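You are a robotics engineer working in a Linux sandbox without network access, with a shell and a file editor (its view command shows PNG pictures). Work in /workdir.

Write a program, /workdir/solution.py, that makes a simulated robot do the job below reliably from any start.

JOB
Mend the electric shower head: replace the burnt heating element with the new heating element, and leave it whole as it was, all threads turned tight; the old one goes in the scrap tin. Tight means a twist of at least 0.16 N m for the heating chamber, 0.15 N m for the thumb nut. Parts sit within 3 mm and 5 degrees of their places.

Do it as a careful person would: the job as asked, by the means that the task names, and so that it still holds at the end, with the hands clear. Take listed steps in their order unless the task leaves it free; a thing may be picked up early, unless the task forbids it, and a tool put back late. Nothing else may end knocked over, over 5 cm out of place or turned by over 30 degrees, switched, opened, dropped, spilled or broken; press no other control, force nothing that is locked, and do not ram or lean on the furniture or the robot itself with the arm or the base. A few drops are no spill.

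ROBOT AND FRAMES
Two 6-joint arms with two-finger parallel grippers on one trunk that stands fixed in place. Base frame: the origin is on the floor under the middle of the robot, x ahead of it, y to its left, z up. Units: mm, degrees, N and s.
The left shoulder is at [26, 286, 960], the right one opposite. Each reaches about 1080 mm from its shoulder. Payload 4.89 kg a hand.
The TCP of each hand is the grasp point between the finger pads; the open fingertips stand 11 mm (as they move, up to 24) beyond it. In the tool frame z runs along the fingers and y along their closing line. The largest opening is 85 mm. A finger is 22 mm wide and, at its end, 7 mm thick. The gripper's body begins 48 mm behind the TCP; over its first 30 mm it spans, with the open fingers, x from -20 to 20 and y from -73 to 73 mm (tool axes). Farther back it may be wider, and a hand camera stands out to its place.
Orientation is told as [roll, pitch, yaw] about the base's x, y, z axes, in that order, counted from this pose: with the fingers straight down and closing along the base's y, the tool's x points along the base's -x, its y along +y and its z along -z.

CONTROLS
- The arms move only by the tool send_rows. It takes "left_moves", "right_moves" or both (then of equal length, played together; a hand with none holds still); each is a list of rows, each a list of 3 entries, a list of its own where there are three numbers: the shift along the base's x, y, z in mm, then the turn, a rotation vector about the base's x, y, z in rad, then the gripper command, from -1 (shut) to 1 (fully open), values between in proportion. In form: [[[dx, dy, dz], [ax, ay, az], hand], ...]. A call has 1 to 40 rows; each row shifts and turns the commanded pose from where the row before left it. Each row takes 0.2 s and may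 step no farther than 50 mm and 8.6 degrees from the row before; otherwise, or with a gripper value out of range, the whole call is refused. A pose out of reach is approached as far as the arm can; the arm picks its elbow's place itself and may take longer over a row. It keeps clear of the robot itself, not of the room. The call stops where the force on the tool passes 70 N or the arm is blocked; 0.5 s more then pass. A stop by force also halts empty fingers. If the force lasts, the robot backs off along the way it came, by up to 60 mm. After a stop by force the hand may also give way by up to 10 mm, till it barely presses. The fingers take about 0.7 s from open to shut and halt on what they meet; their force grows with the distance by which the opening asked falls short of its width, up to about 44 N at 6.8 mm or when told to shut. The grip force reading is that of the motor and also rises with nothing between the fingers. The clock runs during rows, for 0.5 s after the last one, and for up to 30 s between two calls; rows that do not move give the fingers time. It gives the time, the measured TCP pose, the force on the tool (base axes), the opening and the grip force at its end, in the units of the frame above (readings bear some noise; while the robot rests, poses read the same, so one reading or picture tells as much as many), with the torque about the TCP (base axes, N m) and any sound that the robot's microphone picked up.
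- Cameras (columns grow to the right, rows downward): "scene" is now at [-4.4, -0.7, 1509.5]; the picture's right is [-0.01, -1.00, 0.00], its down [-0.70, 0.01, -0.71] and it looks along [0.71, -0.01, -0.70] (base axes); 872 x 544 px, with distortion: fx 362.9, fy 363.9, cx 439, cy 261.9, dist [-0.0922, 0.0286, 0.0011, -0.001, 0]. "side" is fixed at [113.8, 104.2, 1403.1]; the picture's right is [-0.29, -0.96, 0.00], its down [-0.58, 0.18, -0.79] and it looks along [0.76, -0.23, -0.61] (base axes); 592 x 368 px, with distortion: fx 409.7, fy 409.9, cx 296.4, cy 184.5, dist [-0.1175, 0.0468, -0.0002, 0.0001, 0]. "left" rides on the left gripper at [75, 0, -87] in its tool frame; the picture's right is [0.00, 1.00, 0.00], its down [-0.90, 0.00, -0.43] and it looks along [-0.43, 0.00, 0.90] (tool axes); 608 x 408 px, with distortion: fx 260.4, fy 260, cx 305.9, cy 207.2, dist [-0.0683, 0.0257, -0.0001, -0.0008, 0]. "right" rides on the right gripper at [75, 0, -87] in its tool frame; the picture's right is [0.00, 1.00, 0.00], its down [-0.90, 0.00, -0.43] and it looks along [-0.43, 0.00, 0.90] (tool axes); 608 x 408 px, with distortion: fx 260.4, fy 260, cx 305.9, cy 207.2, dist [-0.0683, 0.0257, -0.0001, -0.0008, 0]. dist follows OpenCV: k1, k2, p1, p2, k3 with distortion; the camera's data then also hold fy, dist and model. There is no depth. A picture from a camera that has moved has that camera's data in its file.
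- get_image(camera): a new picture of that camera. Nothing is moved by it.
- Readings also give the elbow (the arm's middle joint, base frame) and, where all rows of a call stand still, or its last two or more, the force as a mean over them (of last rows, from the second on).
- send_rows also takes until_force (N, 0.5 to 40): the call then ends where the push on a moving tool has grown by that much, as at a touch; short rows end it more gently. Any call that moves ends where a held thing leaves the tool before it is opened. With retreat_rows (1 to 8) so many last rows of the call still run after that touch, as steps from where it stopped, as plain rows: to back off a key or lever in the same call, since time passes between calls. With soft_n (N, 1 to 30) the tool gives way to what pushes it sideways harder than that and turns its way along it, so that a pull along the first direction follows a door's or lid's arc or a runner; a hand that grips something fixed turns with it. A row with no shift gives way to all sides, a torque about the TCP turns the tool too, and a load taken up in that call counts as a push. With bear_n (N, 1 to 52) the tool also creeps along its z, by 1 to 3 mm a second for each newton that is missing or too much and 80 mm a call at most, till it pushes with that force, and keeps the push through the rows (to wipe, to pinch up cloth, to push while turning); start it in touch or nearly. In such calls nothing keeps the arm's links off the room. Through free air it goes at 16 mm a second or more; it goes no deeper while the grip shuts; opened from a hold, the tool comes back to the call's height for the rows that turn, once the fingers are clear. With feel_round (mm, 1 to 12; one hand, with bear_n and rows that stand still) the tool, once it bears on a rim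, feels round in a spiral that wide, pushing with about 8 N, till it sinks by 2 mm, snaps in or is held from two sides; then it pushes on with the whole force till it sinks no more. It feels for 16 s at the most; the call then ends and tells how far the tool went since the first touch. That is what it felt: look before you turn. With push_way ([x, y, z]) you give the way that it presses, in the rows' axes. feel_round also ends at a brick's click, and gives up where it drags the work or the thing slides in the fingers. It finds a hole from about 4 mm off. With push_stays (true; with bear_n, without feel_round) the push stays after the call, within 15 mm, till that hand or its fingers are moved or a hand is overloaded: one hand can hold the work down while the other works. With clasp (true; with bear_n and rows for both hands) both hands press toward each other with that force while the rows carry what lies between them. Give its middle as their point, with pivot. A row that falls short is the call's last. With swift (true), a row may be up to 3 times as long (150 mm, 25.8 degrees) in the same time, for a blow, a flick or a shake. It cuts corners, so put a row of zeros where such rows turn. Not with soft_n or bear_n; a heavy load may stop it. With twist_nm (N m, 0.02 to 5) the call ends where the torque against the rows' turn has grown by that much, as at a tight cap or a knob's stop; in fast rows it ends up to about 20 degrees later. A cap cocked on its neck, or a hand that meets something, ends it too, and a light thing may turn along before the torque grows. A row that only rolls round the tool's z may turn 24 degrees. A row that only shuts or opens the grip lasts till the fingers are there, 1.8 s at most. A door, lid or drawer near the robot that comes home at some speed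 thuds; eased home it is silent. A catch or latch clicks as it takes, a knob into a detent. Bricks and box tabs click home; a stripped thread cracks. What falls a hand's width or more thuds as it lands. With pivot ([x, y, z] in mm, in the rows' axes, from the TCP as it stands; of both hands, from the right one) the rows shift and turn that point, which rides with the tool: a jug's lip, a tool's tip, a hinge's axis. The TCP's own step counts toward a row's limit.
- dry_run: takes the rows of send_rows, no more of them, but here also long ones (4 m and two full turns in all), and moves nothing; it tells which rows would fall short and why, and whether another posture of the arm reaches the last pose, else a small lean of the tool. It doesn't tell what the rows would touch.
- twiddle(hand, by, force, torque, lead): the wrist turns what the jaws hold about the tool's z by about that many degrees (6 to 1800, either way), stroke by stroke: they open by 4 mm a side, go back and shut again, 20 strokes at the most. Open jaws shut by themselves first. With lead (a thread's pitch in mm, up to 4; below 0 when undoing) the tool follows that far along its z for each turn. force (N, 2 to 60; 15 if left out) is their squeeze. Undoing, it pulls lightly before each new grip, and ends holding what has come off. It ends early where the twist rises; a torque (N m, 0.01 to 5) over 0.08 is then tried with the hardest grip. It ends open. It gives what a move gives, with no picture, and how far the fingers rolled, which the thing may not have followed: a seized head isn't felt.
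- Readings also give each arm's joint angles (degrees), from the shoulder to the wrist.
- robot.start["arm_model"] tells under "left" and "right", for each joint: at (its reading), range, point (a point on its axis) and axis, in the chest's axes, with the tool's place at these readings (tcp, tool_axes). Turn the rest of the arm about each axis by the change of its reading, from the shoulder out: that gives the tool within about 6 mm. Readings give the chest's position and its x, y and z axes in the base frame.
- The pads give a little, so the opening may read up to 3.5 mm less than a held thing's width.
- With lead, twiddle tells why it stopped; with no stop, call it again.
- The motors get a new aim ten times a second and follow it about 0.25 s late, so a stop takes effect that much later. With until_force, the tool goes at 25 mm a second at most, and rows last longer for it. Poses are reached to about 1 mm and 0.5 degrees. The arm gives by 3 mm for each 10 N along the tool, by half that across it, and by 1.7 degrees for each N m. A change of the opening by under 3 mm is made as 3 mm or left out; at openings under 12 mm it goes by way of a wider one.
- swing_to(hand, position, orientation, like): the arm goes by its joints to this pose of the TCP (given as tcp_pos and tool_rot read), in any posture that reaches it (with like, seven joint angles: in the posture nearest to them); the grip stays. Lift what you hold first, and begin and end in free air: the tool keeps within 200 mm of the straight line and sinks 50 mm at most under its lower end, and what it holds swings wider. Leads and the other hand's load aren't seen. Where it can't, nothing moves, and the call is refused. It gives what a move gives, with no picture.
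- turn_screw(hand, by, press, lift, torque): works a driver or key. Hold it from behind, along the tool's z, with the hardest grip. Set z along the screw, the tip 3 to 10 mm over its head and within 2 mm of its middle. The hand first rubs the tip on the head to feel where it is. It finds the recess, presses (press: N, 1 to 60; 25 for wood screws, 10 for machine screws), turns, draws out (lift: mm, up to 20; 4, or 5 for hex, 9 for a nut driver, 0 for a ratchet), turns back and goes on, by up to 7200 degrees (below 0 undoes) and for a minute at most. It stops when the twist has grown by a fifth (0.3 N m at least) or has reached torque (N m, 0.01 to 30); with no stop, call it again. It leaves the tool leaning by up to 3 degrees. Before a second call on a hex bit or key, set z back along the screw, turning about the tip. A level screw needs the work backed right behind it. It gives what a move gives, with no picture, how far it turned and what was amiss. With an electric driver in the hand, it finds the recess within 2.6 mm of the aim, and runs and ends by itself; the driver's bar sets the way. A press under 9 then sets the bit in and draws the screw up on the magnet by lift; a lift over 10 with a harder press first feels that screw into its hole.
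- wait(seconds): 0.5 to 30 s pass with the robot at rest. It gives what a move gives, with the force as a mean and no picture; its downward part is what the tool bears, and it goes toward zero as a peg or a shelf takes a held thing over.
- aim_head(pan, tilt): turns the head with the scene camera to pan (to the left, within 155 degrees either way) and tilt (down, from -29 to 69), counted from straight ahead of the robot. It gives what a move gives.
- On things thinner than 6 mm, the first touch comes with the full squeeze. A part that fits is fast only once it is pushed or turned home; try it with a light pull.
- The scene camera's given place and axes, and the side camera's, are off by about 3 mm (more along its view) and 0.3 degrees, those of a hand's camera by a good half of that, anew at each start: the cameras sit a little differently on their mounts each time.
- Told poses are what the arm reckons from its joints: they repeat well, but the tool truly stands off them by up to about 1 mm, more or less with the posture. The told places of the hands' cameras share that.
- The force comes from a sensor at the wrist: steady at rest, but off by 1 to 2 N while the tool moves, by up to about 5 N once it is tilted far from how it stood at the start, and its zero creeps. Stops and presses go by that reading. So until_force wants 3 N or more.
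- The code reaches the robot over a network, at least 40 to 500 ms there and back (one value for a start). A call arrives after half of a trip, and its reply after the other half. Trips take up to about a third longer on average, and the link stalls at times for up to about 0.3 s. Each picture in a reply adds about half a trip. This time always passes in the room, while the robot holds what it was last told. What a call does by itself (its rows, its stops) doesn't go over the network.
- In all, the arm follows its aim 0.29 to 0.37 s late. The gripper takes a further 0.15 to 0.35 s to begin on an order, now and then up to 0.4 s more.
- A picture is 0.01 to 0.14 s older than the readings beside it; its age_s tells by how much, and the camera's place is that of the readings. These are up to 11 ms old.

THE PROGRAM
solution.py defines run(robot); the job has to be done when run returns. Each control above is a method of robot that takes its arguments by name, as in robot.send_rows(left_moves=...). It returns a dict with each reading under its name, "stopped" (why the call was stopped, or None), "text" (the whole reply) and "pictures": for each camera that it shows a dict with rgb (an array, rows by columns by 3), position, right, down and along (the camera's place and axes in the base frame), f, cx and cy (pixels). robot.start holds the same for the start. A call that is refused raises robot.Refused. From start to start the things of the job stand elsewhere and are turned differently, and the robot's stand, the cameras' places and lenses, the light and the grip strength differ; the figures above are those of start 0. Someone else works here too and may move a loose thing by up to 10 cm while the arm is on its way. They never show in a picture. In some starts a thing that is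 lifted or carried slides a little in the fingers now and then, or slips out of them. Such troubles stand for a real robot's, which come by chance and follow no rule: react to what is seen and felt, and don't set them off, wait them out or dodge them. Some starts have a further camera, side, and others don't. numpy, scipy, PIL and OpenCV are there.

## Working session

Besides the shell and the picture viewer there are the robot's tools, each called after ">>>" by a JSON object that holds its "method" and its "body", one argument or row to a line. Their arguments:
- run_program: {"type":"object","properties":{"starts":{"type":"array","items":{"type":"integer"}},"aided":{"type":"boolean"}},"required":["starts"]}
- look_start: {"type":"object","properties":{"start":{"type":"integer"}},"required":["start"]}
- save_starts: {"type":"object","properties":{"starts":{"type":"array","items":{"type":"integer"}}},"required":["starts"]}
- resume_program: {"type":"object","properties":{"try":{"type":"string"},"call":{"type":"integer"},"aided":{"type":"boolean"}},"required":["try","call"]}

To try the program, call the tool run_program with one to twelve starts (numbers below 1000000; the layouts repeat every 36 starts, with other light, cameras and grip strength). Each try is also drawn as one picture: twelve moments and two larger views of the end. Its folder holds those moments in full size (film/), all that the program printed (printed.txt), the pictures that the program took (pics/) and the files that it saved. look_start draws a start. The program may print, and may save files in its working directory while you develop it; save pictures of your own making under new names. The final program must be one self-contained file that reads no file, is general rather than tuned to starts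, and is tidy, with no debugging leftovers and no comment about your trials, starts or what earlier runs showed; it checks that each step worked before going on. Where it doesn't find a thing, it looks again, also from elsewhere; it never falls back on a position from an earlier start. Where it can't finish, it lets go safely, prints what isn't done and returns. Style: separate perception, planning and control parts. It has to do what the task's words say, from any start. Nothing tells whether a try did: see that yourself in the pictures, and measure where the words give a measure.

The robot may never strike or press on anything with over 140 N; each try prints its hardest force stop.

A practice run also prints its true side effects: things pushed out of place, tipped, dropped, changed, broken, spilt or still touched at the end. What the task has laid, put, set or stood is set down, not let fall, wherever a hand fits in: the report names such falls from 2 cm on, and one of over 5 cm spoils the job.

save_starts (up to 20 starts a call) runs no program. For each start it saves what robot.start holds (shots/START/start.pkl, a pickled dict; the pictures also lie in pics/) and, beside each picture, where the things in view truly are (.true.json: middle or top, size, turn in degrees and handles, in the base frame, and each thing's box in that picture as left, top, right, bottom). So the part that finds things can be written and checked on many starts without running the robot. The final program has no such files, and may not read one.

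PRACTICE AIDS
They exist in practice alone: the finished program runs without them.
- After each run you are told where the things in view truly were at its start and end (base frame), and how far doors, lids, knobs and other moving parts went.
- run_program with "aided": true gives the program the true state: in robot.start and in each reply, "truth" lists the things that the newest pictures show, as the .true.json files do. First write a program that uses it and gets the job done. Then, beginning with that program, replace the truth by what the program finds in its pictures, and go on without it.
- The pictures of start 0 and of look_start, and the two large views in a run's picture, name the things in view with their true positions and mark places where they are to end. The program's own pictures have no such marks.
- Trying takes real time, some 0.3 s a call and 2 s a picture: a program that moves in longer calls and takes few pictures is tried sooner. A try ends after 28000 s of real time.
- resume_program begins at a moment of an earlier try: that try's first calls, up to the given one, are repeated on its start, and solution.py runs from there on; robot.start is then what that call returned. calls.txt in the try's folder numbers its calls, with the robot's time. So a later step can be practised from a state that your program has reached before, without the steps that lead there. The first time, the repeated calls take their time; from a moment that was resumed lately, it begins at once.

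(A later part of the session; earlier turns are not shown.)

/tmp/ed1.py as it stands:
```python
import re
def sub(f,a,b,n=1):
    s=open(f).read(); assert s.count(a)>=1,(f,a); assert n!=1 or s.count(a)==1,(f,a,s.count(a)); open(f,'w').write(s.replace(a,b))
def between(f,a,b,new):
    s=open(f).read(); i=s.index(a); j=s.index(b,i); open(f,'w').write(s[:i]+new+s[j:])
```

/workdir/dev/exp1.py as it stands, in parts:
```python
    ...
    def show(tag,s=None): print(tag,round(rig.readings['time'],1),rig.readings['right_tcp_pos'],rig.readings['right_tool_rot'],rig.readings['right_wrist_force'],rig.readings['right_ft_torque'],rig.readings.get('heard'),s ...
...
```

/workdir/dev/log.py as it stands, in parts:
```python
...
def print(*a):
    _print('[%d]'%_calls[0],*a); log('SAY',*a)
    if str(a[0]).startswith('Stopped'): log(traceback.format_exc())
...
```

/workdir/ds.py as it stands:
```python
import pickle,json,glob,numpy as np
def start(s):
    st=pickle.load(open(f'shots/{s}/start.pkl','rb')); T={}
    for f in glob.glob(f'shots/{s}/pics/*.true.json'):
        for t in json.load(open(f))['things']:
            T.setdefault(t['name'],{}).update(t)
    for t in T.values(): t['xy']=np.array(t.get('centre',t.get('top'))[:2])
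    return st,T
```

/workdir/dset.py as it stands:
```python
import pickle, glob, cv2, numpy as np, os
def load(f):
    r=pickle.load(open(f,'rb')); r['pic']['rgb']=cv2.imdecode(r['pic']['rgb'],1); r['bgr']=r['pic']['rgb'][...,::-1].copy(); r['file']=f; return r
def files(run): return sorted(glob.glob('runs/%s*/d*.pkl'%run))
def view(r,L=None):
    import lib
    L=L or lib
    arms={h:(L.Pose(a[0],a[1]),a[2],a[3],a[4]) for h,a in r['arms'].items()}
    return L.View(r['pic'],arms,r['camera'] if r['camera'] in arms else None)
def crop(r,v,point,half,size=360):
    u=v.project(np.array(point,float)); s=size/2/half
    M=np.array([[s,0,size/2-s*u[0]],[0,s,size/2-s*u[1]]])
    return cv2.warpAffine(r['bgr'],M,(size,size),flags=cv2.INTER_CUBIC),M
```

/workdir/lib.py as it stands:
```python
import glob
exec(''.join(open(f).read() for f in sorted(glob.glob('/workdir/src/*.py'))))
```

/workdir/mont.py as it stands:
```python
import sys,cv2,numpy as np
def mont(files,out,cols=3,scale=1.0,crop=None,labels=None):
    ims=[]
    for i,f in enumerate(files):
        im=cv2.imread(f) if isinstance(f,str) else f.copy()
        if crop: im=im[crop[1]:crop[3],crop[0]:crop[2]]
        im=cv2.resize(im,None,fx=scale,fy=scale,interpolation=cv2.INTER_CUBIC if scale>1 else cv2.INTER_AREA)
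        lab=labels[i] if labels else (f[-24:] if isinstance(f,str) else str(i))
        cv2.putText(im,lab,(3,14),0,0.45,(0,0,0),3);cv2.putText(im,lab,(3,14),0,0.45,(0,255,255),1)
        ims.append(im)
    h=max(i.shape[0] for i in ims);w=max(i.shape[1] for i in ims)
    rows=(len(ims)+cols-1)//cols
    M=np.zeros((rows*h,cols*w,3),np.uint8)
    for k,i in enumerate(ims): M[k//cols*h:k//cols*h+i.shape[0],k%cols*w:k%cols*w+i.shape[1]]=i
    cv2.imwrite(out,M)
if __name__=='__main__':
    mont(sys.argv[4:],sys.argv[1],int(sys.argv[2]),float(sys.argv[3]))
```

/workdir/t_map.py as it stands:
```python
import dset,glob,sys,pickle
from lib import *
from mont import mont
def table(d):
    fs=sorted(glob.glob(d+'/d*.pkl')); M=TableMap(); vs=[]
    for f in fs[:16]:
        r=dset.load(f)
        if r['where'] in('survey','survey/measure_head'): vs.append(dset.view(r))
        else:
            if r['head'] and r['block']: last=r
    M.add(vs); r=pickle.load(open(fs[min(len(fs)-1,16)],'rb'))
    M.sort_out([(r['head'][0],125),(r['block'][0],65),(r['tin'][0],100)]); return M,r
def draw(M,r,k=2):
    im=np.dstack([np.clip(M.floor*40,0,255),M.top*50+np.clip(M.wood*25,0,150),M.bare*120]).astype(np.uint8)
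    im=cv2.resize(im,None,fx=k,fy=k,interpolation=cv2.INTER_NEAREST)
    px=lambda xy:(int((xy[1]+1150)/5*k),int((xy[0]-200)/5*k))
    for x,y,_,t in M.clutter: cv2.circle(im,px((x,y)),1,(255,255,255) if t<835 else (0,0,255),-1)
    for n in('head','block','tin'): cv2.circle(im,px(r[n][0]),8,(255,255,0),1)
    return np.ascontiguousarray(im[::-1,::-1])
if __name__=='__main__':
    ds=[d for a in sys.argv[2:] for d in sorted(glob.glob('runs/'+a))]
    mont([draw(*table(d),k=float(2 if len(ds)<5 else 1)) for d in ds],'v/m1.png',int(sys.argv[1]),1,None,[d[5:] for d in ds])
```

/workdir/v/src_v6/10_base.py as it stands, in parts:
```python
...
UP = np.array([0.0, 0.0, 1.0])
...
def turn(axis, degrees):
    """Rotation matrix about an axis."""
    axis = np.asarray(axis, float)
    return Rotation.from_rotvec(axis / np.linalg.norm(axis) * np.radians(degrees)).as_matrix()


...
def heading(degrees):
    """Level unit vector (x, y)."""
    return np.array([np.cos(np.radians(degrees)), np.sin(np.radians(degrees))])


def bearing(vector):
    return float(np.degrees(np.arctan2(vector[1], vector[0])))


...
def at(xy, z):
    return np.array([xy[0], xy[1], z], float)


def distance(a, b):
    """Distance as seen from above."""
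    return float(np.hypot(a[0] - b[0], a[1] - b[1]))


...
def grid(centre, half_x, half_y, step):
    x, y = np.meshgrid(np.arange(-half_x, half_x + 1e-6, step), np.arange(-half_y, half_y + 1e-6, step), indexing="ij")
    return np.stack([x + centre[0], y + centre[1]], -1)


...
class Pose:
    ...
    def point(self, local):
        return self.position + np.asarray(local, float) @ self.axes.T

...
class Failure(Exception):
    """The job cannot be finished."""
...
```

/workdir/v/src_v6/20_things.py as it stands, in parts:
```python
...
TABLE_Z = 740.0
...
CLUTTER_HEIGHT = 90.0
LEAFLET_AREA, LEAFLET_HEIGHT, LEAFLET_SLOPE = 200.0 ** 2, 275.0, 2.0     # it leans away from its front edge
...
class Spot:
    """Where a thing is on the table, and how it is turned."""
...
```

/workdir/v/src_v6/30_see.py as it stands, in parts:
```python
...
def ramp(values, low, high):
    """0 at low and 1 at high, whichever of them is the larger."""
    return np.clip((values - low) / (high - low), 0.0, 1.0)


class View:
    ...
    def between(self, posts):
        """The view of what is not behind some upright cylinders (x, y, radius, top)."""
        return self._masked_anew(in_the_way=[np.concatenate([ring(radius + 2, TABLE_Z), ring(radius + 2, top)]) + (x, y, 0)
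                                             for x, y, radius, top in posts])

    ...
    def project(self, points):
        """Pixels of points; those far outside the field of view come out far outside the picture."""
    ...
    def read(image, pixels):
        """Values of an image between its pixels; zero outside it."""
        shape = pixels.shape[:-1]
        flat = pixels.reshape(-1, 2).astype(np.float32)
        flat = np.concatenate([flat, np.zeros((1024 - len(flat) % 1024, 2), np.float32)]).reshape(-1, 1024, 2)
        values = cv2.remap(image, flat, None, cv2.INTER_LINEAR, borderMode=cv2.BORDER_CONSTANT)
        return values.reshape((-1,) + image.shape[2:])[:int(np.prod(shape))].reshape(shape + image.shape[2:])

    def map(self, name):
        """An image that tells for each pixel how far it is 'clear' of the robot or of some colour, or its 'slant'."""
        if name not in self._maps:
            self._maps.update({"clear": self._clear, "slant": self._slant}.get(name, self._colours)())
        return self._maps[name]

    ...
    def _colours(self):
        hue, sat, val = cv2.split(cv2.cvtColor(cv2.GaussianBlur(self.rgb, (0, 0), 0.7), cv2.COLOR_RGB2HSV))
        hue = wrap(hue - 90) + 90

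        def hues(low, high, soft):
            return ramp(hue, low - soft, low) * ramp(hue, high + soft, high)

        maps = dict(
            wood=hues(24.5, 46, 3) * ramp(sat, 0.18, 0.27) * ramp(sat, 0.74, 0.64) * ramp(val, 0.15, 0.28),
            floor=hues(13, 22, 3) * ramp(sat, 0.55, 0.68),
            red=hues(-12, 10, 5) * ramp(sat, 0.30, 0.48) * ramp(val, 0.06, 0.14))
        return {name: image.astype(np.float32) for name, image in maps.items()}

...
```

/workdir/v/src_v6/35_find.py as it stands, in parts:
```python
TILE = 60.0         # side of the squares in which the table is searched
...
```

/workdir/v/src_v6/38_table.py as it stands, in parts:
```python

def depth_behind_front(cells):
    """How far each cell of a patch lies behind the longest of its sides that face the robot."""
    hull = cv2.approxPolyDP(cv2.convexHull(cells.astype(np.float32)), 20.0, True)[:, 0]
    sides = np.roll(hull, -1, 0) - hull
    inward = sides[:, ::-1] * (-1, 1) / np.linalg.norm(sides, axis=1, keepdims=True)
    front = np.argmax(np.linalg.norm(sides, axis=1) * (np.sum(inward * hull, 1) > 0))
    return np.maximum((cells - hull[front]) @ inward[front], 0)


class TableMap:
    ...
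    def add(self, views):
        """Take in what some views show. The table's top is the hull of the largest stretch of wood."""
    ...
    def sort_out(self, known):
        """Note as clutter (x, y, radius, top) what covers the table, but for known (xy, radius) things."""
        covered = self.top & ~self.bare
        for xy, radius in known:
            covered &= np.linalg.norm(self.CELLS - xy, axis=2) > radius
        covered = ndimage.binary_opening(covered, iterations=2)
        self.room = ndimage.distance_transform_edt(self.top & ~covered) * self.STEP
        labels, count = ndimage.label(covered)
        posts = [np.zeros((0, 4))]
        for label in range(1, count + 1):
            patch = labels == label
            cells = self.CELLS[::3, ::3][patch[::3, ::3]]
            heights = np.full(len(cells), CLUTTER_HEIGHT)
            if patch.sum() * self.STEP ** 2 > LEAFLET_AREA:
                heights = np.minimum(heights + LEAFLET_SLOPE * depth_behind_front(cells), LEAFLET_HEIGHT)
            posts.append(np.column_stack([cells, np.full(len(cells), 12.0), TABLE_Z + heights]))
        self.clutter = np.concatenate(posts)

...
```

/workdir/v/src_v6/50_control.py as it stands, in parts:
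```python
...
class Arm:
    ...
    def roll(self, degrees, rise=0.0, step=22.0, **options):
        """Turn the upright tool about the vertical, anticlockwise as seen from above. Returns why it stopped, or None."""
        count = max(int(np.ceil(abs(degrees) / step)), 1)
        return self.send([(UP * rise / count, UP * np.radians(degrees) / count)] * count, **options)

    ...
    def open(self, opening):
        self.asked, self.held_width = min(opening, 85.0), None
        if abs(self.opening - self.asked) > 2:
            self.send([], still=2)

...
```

View /workdir/v/m1.png

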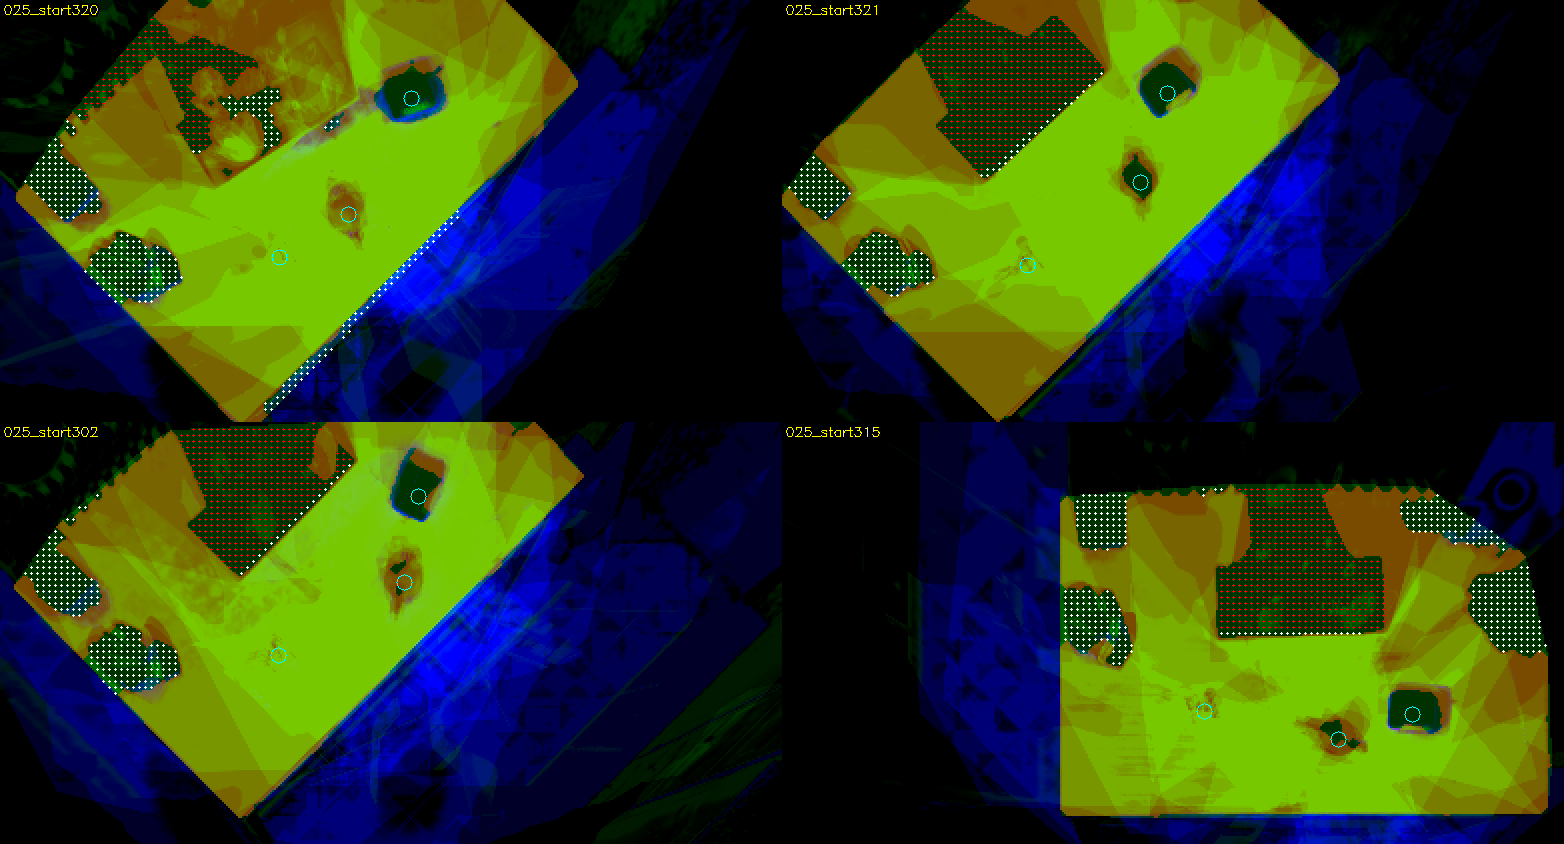

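```bash
cd /workdir; cat > t_wd.py <<'E'
import dset,glob,sys
from lib import *
from mont import mont
ims=[];lab=[]
for f in sys.argv[2:]:
    r=dset.load('runs/%s.pkl'%f); v=dset.view(r); h=300
    a=cv2.resize(r['bgr'],(int(h*1.55),h)); w=cv2.resize((np.dstack([v.map('floor'),v.map('wood'),1-v.map('clear')])*255).astype(np.uint8),(int(h*1.55),h))
    ims+=[a,w]; lab+=[f[-4:]+' '+r['camera'],'']
mont(ims,'v/m1.png',int(sys.argv[1]),1,None,lab)
E
python3 t_wd.py 4 025_start320/d00{1,2,3,4,5,6,8,9}
```

```text
(no output)
```

View /workdir/v/m1.png

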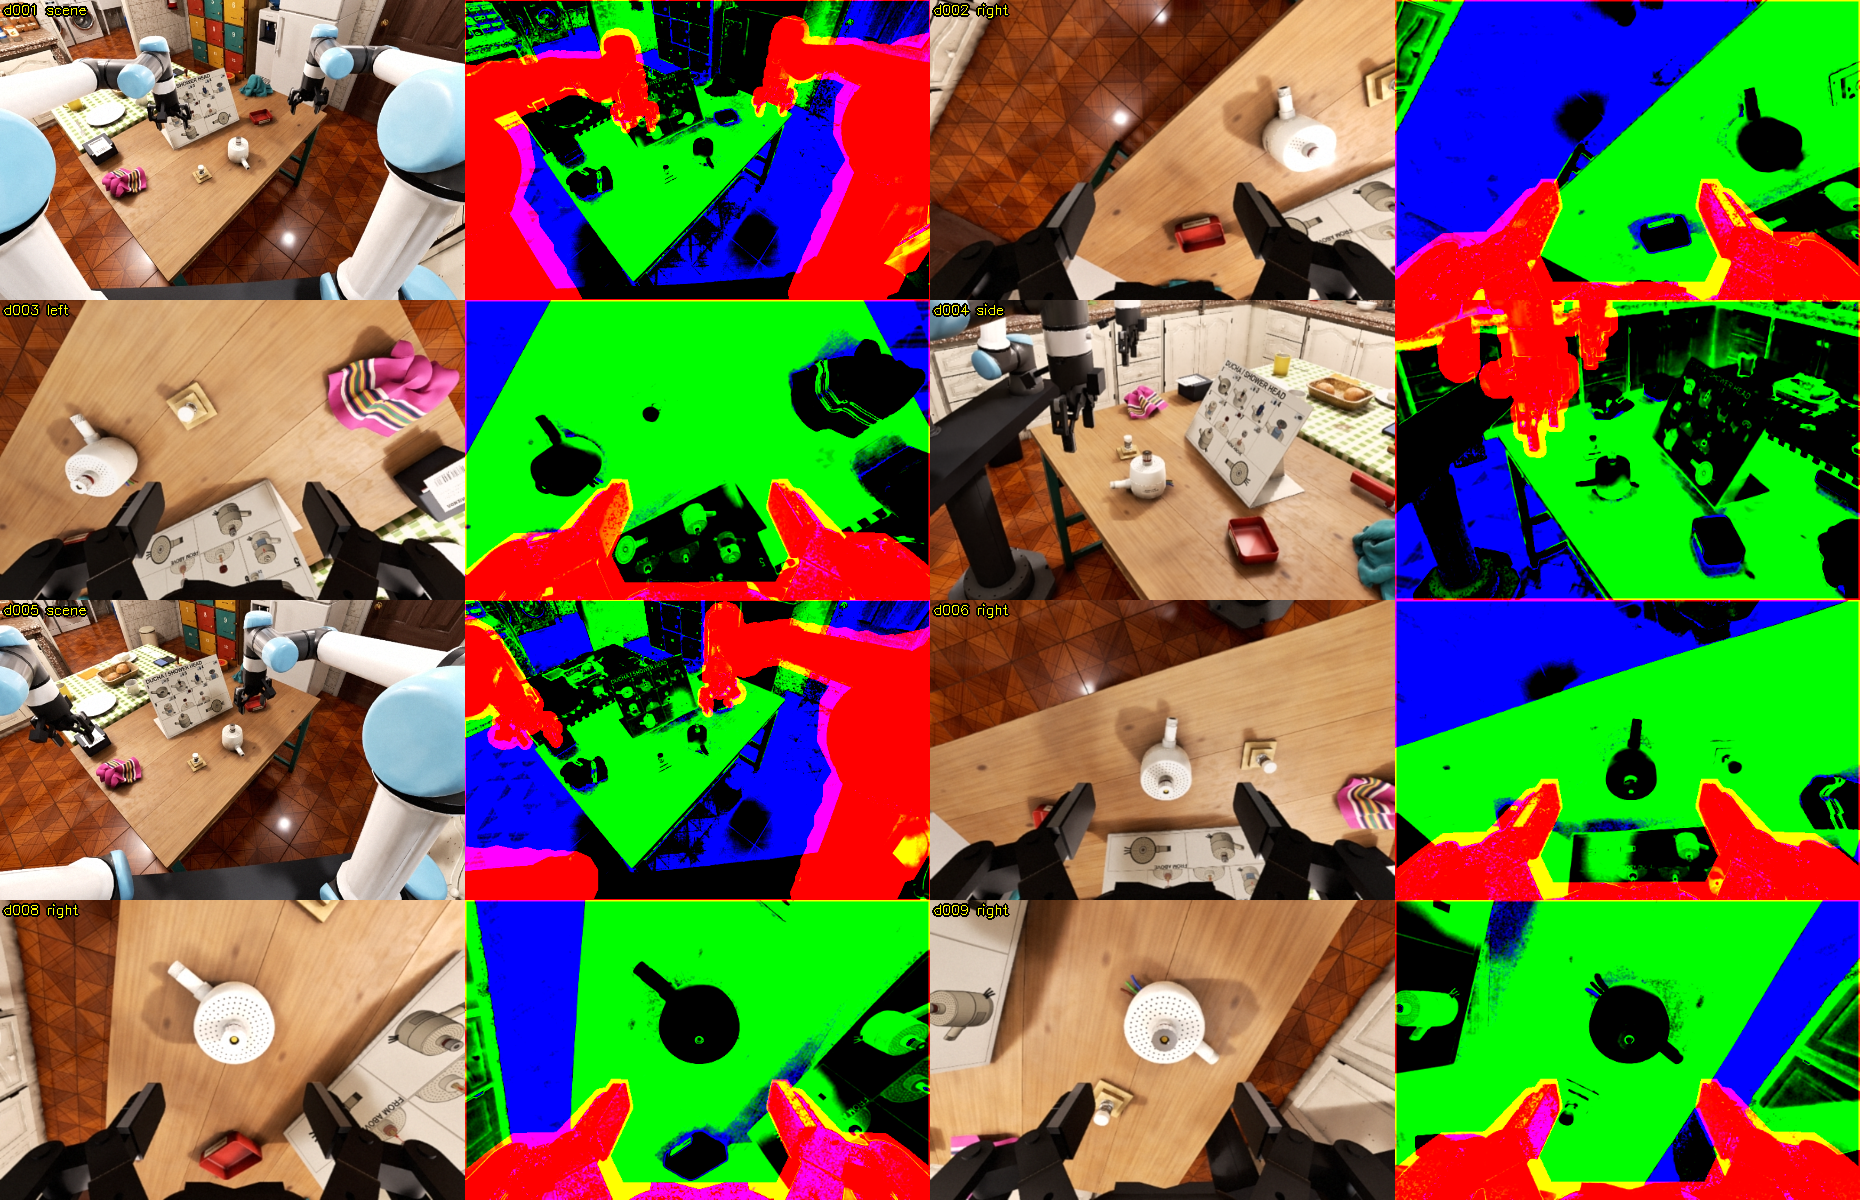

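```bash
cd /workdir; ls runs | sed 's/_start.*//' | uniq -c | tail -12 | tr '\n' ' '; python3 - <<'E'
import ds
st,T=ds.start(32); print(T['leaflet']); print(T['scrap tin'])
E
cat > t_cs.py <<'E'
import dset,glob,sys,ds,pickle
from lib import *
rows=[]
runs=[d for d in sorted(glob.glob('runs/0*')) if int(d[5:8])>=16 and len(glob.glob(d+'/d*.pkl'))>11]
seen=set()
for d in runs:
    s=int(d.split('start')[1])
    if s in seen: continue
    seen.add(s); fs=sorted(glob.glob(d+'/d*.pkl')); T={}
    for k in range(s%36,211,36):
        if glob.glob('shots/%d'%k): T={**ds.start(k)[1],**T}
    for f in fs[:14]: T={**{n:{**t,'xy':np.array(t.get('centre',t.get('top'))[:2])} for n,t in pickle.load(open(f,'rb'))['truth'].items()},**T}
    if 'leaflet' not in T: print('no leaflet',s); continue
    lf=Spot(T['leaflet']['xy'],T['leaflet']['yaw'])
    for f in fs[:11]:
        r=dset.load(f)
        if not r['where'].startswith('survey'): continue
        v=dset.view(r); hsv=cv2.cvtColor(cv2.GaussianBlur(v.rgb,(0,0),.7),cv2.COLOR_RGB2HSV)
        w=(v.map('wood')*v.map('clear'))>0.5
        med=np.median(hsv[w],0)
        g=grid((0,0),150,1,6).reshape(-1,2)[::1]
        pts=np.array([lf.point(a,b,z) for a in np.arange(-150,151,8) for b,z in [(-75+0.55*z,z) for z in np.arange(25,230,8)]])
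        px=v.project(pts); ok=v.read(v.map('clear'),px)>.99
        lv=v.read(hsv,px)[ok]
        # true bare wood: strip between block and head, and front
        hd,bl=T['thumb nut']['xy'],T['spares block']['xy']
        wp=np.array([at(p,TABLE_Z) for p in grid((hd+bl)/2,260,260,8).reshape(-1,2) if distance(p,hd)>130 and distance(p,bl)>90 and distance(p,T['scrap tin']['xy'])>120 and abs((p-(hd+bl)/2)@heading(bearing(hd-bl)+90))<90])
        px=v.project(wp); ok2=v.read(v.map('clear'),px)>.99; wv=v.read(hsv,px)[ok2]
        rows.append((s,r['camera'],f[-7:-4],med,np.percentile(lv[:,1],[50,85]) if len(lv)>100 else [np.nan]*2,np.percentile(wv[:,1],[3,50,97]) if len(wv)>100 else [np.nan]*3,np.percentile(wv[:,0],[3,50,97]) if len(wv)>100 else [np.nan]*3))
pickle.dump(rows,open('/tmp/cs.pkl','wb'))
for cam in('scene','side','left','right'):
    R=[r for r in rows if r[1]==cam]; q=[0,5,50,95,100]; print(cam,len(R))
    for name,a in (('med hue',[r[3][0] for r in R]),('med sat',[r[3][1] for r in R]),('leaf sat50',[r[4][0] for r in R]),('leaf sat85',[r[4][1] for r in R]),('leaf50/med',[r[4][0]/r[3][1] for r in R]),('leaf85/med',[r[4][1]/r[3][1] for r in R]),('wood3/med',[r[5][0]/r[3][1] for r in R]),('wood50/med',[r[5][1]/r[3][1] for r in R]),('hue3-med',[r[6][0]-r[3][0] for r in R]),('hue3',[r[6][0] for r in R])):
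        print('   %-12s'%name,np.nanpercentile(a,q).round(2))
E
python3 t_cs.py
```

```text
      1 011       1 012       1 013       4 014       1 015      12 016      12 020      12 021      12 022      12 023      12 024      12 025 scene 96
   med hue      [25.94 27.9  30.74 33.57 38.54]
   med sat      [0.34 0.37 0.43 0.48 0.51]
   leaf sat50   [0.02 0.04 0.11 0.17 0.24]
   leaf sat85   [0.06 0.09 0.19 0.27 0.36]
   leaf50/med   [0.04 0.09 0.24 0.38 0.56]
   leaf85/med   [0.17 0.23 0.43 0.59 0.83]
   wood3/med    [0.48 0.74 0.91 0.98 1.02]
   wood50/med   [0.96 0.97 1.04 1.15 1.26]
   hue3-med     [-5.81 -4.83 -2.64 -0.73 -0.61]
   hue3         [24.69 25.38 28.21 31.8  33.71]
side 36
   med hue      [28.02 28.46 31.47 35.06 35.94]
   med sat      [0.36 0.37 0.44 0.5  0.54]
   leaf sat50   [0.01 0.02 0.07 0.15 0.17]
   leaf sat85   [0.05 0.07 0.14 0.23 0.25]
   leaf50/med   [0.01 0.05 0.18 0.31 0.34]
   leaf85/med   [0.12 0.17 0.31 0.49 0.55]
   wood3/med    [0.07 0.08 0.78 0.94 0.96]
   wood50/med   [0.84 0.87 1.01 1.09 1.15]
   hue3-med     [-6.93 -4.41 -1.41  1.23  1.98]
   hue3         [25.54 26.82 29.43 34.59 35.07]
left 48
   med hue      [28.6  30.34 33.4  38.56 41.44]
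   med sat      [0.34 0.35 0.41 0.48 0.64]
   leaf sat50   [0.   0.01 0.09 0.15 0.2 ]
   leaf sat85   [0.   0.09 0.17 0.26 0.49]
   leaf50/med   [0.   0.04 0.21 0.3  0.43]
   leaf85/med   [0.   0.25 0.41 0.56 1.06]
   wood3/med    [0.   0.01 0.86 0.93 0.97]
   wood50/med   [0.   0.91 0.99 1.04 1.06]
   hue3-med     [-6.18 -5.36 -2.35 -0.79  6.17]
   hue3         [23.89 27.14 30.94 37.38 39.95]
right 276
   med hue      [26.44 28.12 31.56 34.98 37.91]
   med sat      [0.32 0.39 0.48 0.55 0.61]
   leaf sat50   [0.   0.02 0.11 0.23 0.27]
   leaf sat85   [0.08 0.11 0.22 0.39 0.55]
   leaf50/med   [0.   0.04 0.23 0.42 0.48]
   leaf85/med   [0.18 0.26 0.45 0.77 1.23]
   wood3/med    [0.12 0.47 0.74 0.89 0.97]
   wood50/med   [0.53 0.78 0.94 1.04 1.12]
   hue3-med     [-9.93 -6.06 -2.5  -0.03  9.84]
   hue3         [18.66 25.17 28.48 33.13 42.98]Traceback (most recent call last):
  File "<stdin>", line 2, in <module>
KeyError: 'leaflet'
```

```bash
cd /workdir; cat > /tmp/e2.py <<'E'
import sys; sys.path.insert(0,'/tmp')
from ed1 import *
S='/workdir/src/30_see.py'; T='/workdir/src/38_table.py'
between(S,"        maps = dict(\n            wood=","            floor=",'''        # Cameras differ in their colour cast, so wood is told by the tint that most of the tan pixels have.
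        tan = hues(24.5, 46, 3) * ramp(sat, 0.18, 0.27) * ramp(sat, 0.74, 0.64) * self.map("clear") > 0.5
        wood_hue, wood_sat = (np.median(hue[tan]), np.median(sat[tan])) if tan.mean() > 0.05 else (31.0, 0.45)
        maps = dict(
            wood=hues(wood_hue - 6, wood_hue + 12, 3) * ramp(sat / wood_sat, 0.58, 0.72) * ramp(sat, 0.76, 0.66) * ramp(val, 0.15, 0.28),
''')
sub(T,'''        labels, count = ndimage.label(covered)
''','''        inland = covered & (ndimage.distance_transform_edt(self.top) * self.STEP > EDGE_BLUR)
        labels, count = ndimage.label(covered & (ndimage.distance_transform_edt(~inland) * self.STEP < EDGE_BLUR))
''')
sub(T,'''

def depth_behind_front''','''
EDGE_BLUR = 40.0    # how far the table's edge may be from where it is made out


def depth_behind_front''')
E
python3 /tmp/e2.py; head -8 src/38_table.py; python3 t_map.py 5 '025_start*' '021_start*' ; python3 -c "
import cv2; print(cv2.imread('/workdir/v/m1.png').shape)"
```

```text
EDGE_BLUR = 40.0    # how far the table's edge may be from where it is made out


def depth_behind_front(cells):
    """How far each cell of a patch lies behind the longest of its sides that face the robot."""
    hull = cv2.approxPolyDP(cv2.convexHull(cells.astype(np.float32)), 20.0, True)[:, 0]
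    sides = np.roll(hull, -1, 0) - hull
(1055, 1955, 3)
```

View /workdir/v/m1.png

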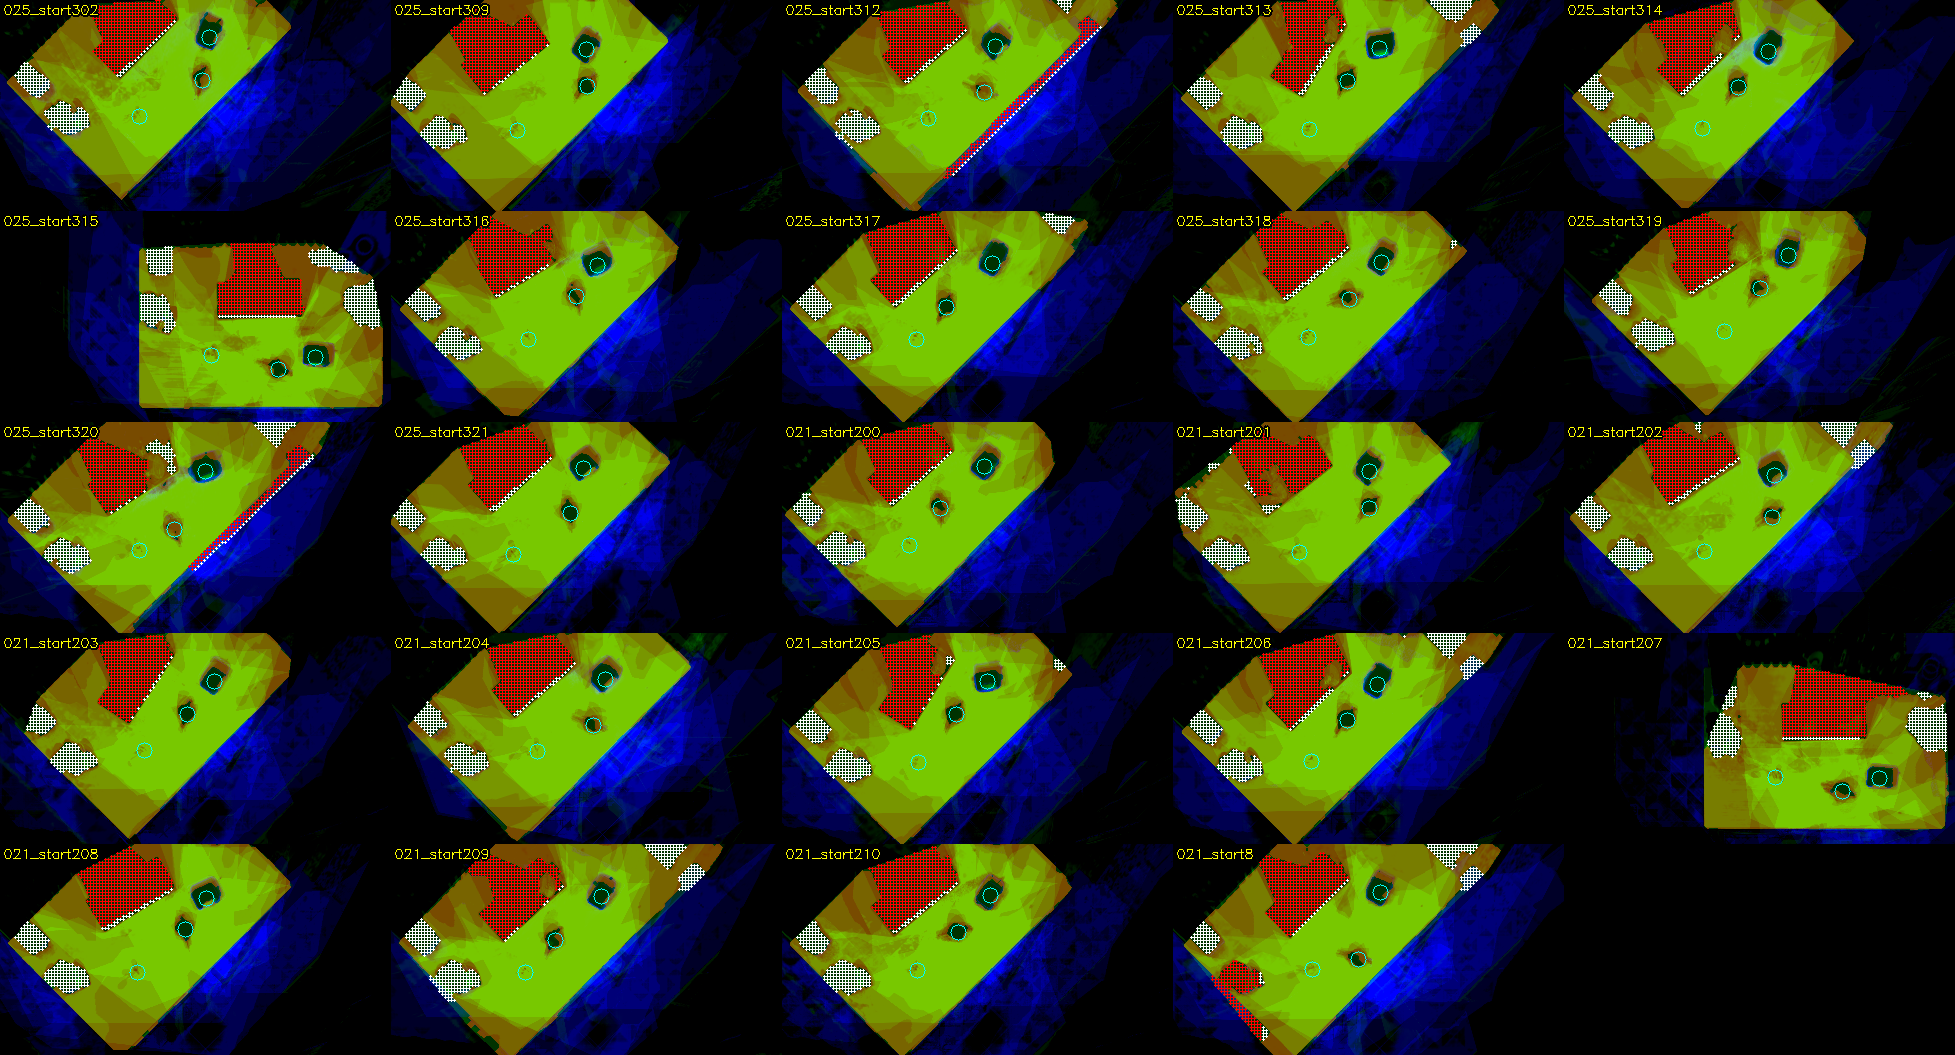

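```bash
cd /workdir; cat > src/38_table.py <<'E'

EDGE_BLUR = 40.0    # how far the table's edge may be from where it is made out


def depth_behind_front(cells):
    """How far each cell of a patch lies behind the longest of its sides that face the robot."""
    hull = cv2.approxPolyDP(cv2.convexHull(cells.astype(np.float32)), 20.0, True)[:, 0]
    sides = np.roll(hull, -1, 0) - hull
    inward = sides[:, ::-1] * (-1, 1) / np.linalg.norm(sides, axis=1, keepdims=True)
    front = np.argmax(np.linalg.norm(sides, axis=1) * (np.sum(inward * hull, 1) > 0))
    return np.maximum((cells - hull[front]) @ inward[front], 0)


def stretches(share, least):
    """The cells where some share is over a limit, but for specks and thin strips, as labelled stretches."""
    return ndimage.label(ndimage.binary_opening(ndimage.uniform_filter(share, 3) > least, iterations=2))[0]


class TableMap:
    """Where the table is bare, and where something tall stands on it."""
    STEP = 5.0
    CELLS = grid((725, -175), 525, 975, STEP)

    def __init__(self):
        self.seen, self.wood, self.floor = np.zeros((3, *self.CELLS.shape[:2]))
        self.bare = self.top = self.room = None
        self.clutter = np.zeros((0, 4))

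    def add(self, views):
        """Take in what some views show. The table's top is the hull of the largest stretch of wood, less the floor."""
        for view in views:
            pixels = view.project(np.dstack([self.CELLS, np.full(self.wood.shape, TABLE_Z)]))
            seen = view.read(view.map("clear"), pixels)
            self.seen += seen
            self.wood += view.read(view.map("wood"), pixels) * seen
            self.floor += view.read(view.map("floor"), pixels) * seen
        wood, floor = stretches(self.wood / (self.seen + 0.3), 0.42), stretches(self.floor / (self.seen + 0.3), 0.3)
        if not wood.any():
            raise Failure("the table is not in sight")
        self.bare = wood == 1 + np.argmax(np.bincount(wood.ravel())[1:])
        hull = np.zeros(self.bare.shape, np.uint8)
        cv2.fillConvexPoly(hull, cv2.convexHull(np.argwhere(self.bare)[:, ::-1].astype(np.int32)), 1)
        self.top = self.bare | (hull > 0) & ~np.isin(floor, floor[(hull == 0) & (floor > 0)])

    def depth_in(self, region):
        return ndimage.distance_transform_edt(region) * self.STEP

    def sort_out(self, known):
        """Note as clutter (x, y, radius, top) what covers the table, but for known (xy, radius) things."""
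        covered = self.top & ~self.bare
        for xy, radius in known:
            covered &= np.linalg.norm(self.CELLS - xy, axis=2) > radius
        covered = ndimage.binary_opening(covered, iterations=2)
        self.room = self.depth_in(self.top & ~covered)
        inland = covered & (self.depth_in(self.top) > EDGE_BLUR)
        labels, count = ndimage.label(covered & (self.depth_in(~inland) < EDGE_BLUR))
        posts = [np.zeros((0, 4))]
        for label in range(1, count + 1):
            patch = labels == label
            cells = self.CELLS[::3, ::3][patch[::3, ::3]]
            heights = np.full(len(cells), CLUTTER_HEIGHT)
            if patch.sum() * self.STEP ** 2 > LEAFLET_AREA:
                heights = np.minimum(heights + LEAFLET_SLOPE * depth_behind_front(cells), LEAFLET_HEIGHT)
            posts.append(np.column_stack([cells, np.full(len(cells), 12.0), TABLE_Z + heights]))
        self.clutter = np.concatenate(posts)

    def room_at(self, places):
        """Distance from each place to the table's edge or to clutter."""
        index = (np.reshape(places, (-1, 2)) - self.CELLS[0, 0]) / self.STEP
        return ndimage.map_coordinates(self.room, index.T, order=1)

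    def tiles(self, side=TILE):
        """The middles of square tiles that cover the table, but for its very edge."""
        every = slice(None, None, int(side / self.STEP))
        return self.CELLS[every, every][ndimage.binary_erosion(self.top, iterations=6)[every, every]]
E
sed -i 's/M.top\*50+np.clip(M.wood\*25,0,150)/M.top*50+np.clip(M.wood\/(M.seen+.3)*150,0,150)/' t_map.py
python3 t_map.py 5 '025_start*' '021_start*'
```

```text
(no output)
```

View /workdir/v/m1.png

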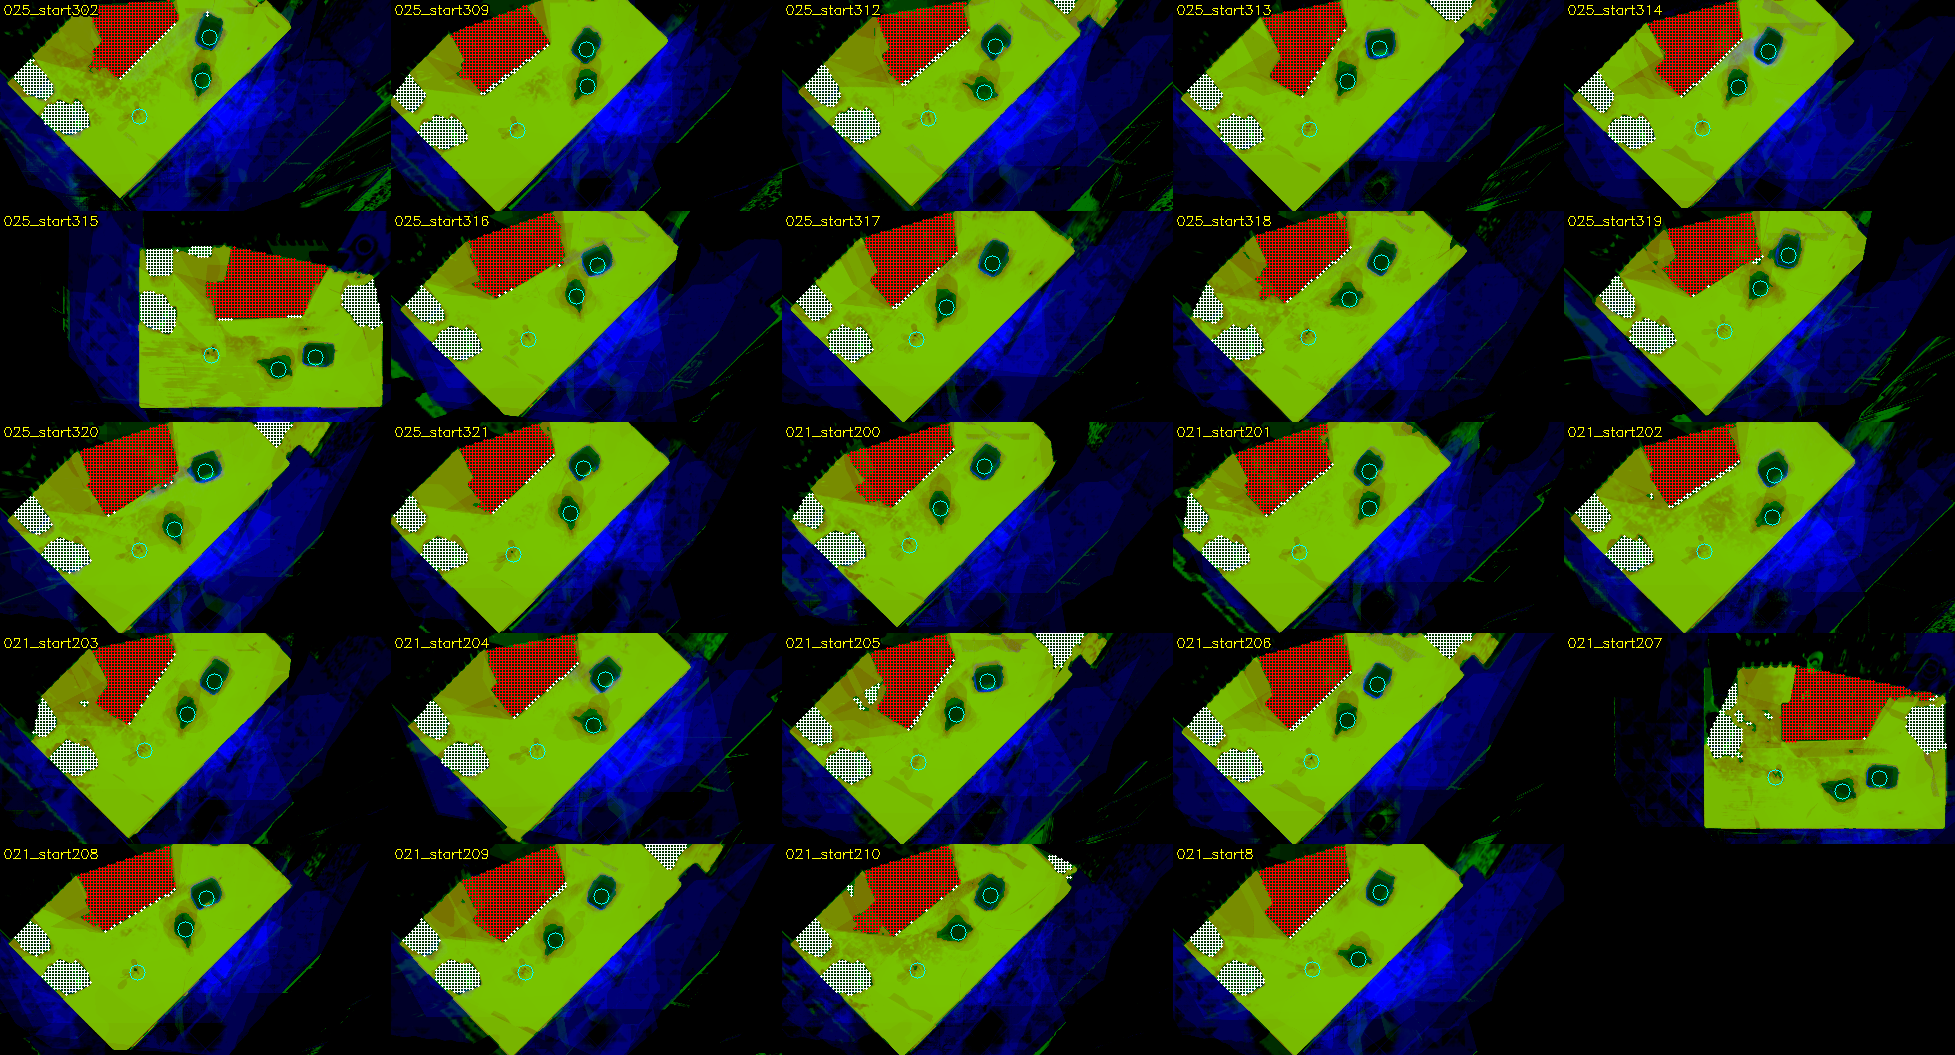

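```bash
cd /workdir; cat > /tmp/e3.py <<'E'
import sys; sys.path.insert(0,'/tmp')
from ed1 import *
T='/workdir/src/38_table.py'
sub(T,"self.bare = self.top = self.room = None","self.bare = self.hull = self.top = self.room = None")
sub(T,'''        hull = np.zeros(self.bare.shape, np.uint8)
        cv2.fillConvexPoly(hull, cv2.convexHull(np.argwhere(self.bare)[:, ::-1].astype(np.int32)), 1)
        self.top = self.bare | (hull > 0) & ~np.isin(floor, floor[(hull == 0) & (floor > 0)])
''','''        corners = cv2.convexHull(np.argwhere(self.bare)[:, ::-1].astype(np.int32))
        self.hull = cv2.fillConvexPoly(np.zeros(self.bare.shape, np.uint8), corners, 1) > 0
        self.top = self.bare | self.hull & ~np.isin(floor, floor[~self.hull & (floor > 0)])
''')
sub(T,"ndimage.binary_erosion(self.top, iterations=6)","ndimage.binary_erosion(self.hull, iterations=6)")
E
python3 /tmp/e3.py; cat > t_mm.py <<'E'
# cache the table maps of all logged runs, with the truth
import dset,glob,pickle,ds
from lib import *
from t_map import table
out={}
for d in sorted(glob.glob('runs/0*')):
    s=int(d.split('start')[1]); fs=sorted(glob.glob(d+'/d*.pkl'))
    if int(d[5:8])<16 or len(fs)<13 or s in out: continue
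    M,r=table(d); T={}
    for f in fs[::-1]: T.update({n:{**t,'xy':np.array(t.get('centre',t.get('top'))[:2])} for n,t in pickle.load(open(f,'rb'))['truth'].items()})
    out[s]=dict(seen=M.seen.astype('f2'),wood=M.wood.astype('f2'),floor=M.floor.astype('f2'),T=T,head=r['head'],block=r['block'],tin=r['tin'],run=d)
pickle.dump(out,open('v/maps.pkl','wb')); print(len(out),sorted({s%36 for s in out}))
E
python3 t_mm.py; cat > t_mm2.py <<'E'
import pickle
from lib import *
D=pickle.load(open('v/maps.pkl','rb')); C=TableMap.CELLS; a=[];b=[]
for s,m in D.items():
    if 'leaflet' not in m['T']: continue
    share=ndimage.uniform_filter(m['wood'].astype(float)/(m['seen']+.3),5); lf=m['T']['leaflet']; loc=(C-lf['xy'])@turn(UP,lf['yaw'])[:2,:2]
    inl=(abs(loc[...,0])<165)&(loc[...,1]>-45)&(loc[...,1]<60)
    near=np.min([np.linalg.norm(C-m[k][0],axis=2) for k in('head','block')],0)<200
    for k,r in(('head',125),('block',65),('tin',100)): near&=np.linalg.norm(C-m[k][0],axis=2)>r
    near&=(loc[...,1]<-130)&(loc[...,1]>-330)
    a.append((np.percentile(share[inl],98).round(2),s)); b.append((np.percentile(share[near],.5).round(2),s))
print('leaflet worst',sorted(a)[::-1][:10]); print('wood worst',sorted(b)[:10])
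E
python3 t_mm2.py | sed 's/np.float64//g'
```

```text
48 [0, 1, 2, 3, 4, 5, 6, 7, 8, 9, 10, 11, 12, 13, 14, 15, 16, 17, 18, 19, 20, 21, 22, 23, 24, 25, 26, 27, 28, 29, 30, 31, 32, 33, 34]
leaflet worst [((0.61), 2), ((0.54), 319), ((0.46), 320), ((0.45), 20), ((0.43), 18), ((0.39), 314), ((0.39), 0), ((0.38), 201), ((0.37), 206), ((0.34), 317)]
wood worst [((0.12), 7), ((0.3), 6), ((0.3), 10), ((0.31), 11), ((0.31), 16), ((0.32), 2), ((0.32), 17), ((0.36), 12), ((0.39), 145), ((0.4), 13)]
```

```bash
cd /workdir; python3 - <<'E'
import pickle
D=pickle.load(open('v/maps.pkl','rb')); print(' '.join(D[s]['run'][5:] for s in (7,6,10,11,16,2,17,12,145,13)))
open('/tmp/l','w').write(' '.join(D[s]['run'][5:] for s in (7,6,10,11,16,2,17,12,145,13)))
E
python3 t_map.py 4 $(cat /tmp/l)
```

```text
016_start7 016_start6 016_start10 016_start11 016_start16 022_start2 016_start17 016_start12 020_start145 016_start13
```

View /workdir/v/m1.png

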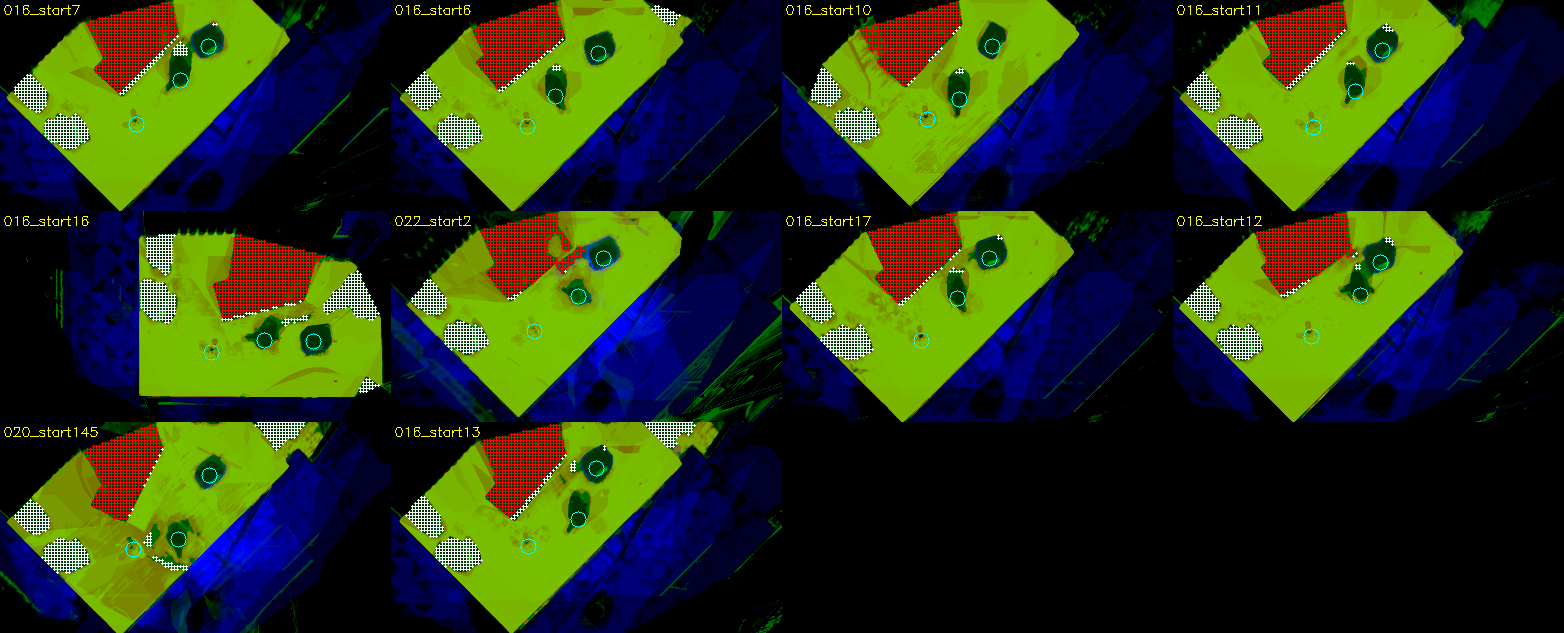

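```bash
cd /workdir; python3 t_wd.py 4 020_start145/d00{6,7,8} 020_start145/d010 022_start2/d00{5,6,8,9}; python3 -c "
import cv2; a=cv2.imread('v/m1.png'); cv2.imwrite('v/m1.png',cv2.resize(a,None,fx=.75,fy=.75,interpolation=cv2.INTER_AREA))"
```

```text
(no output)
```

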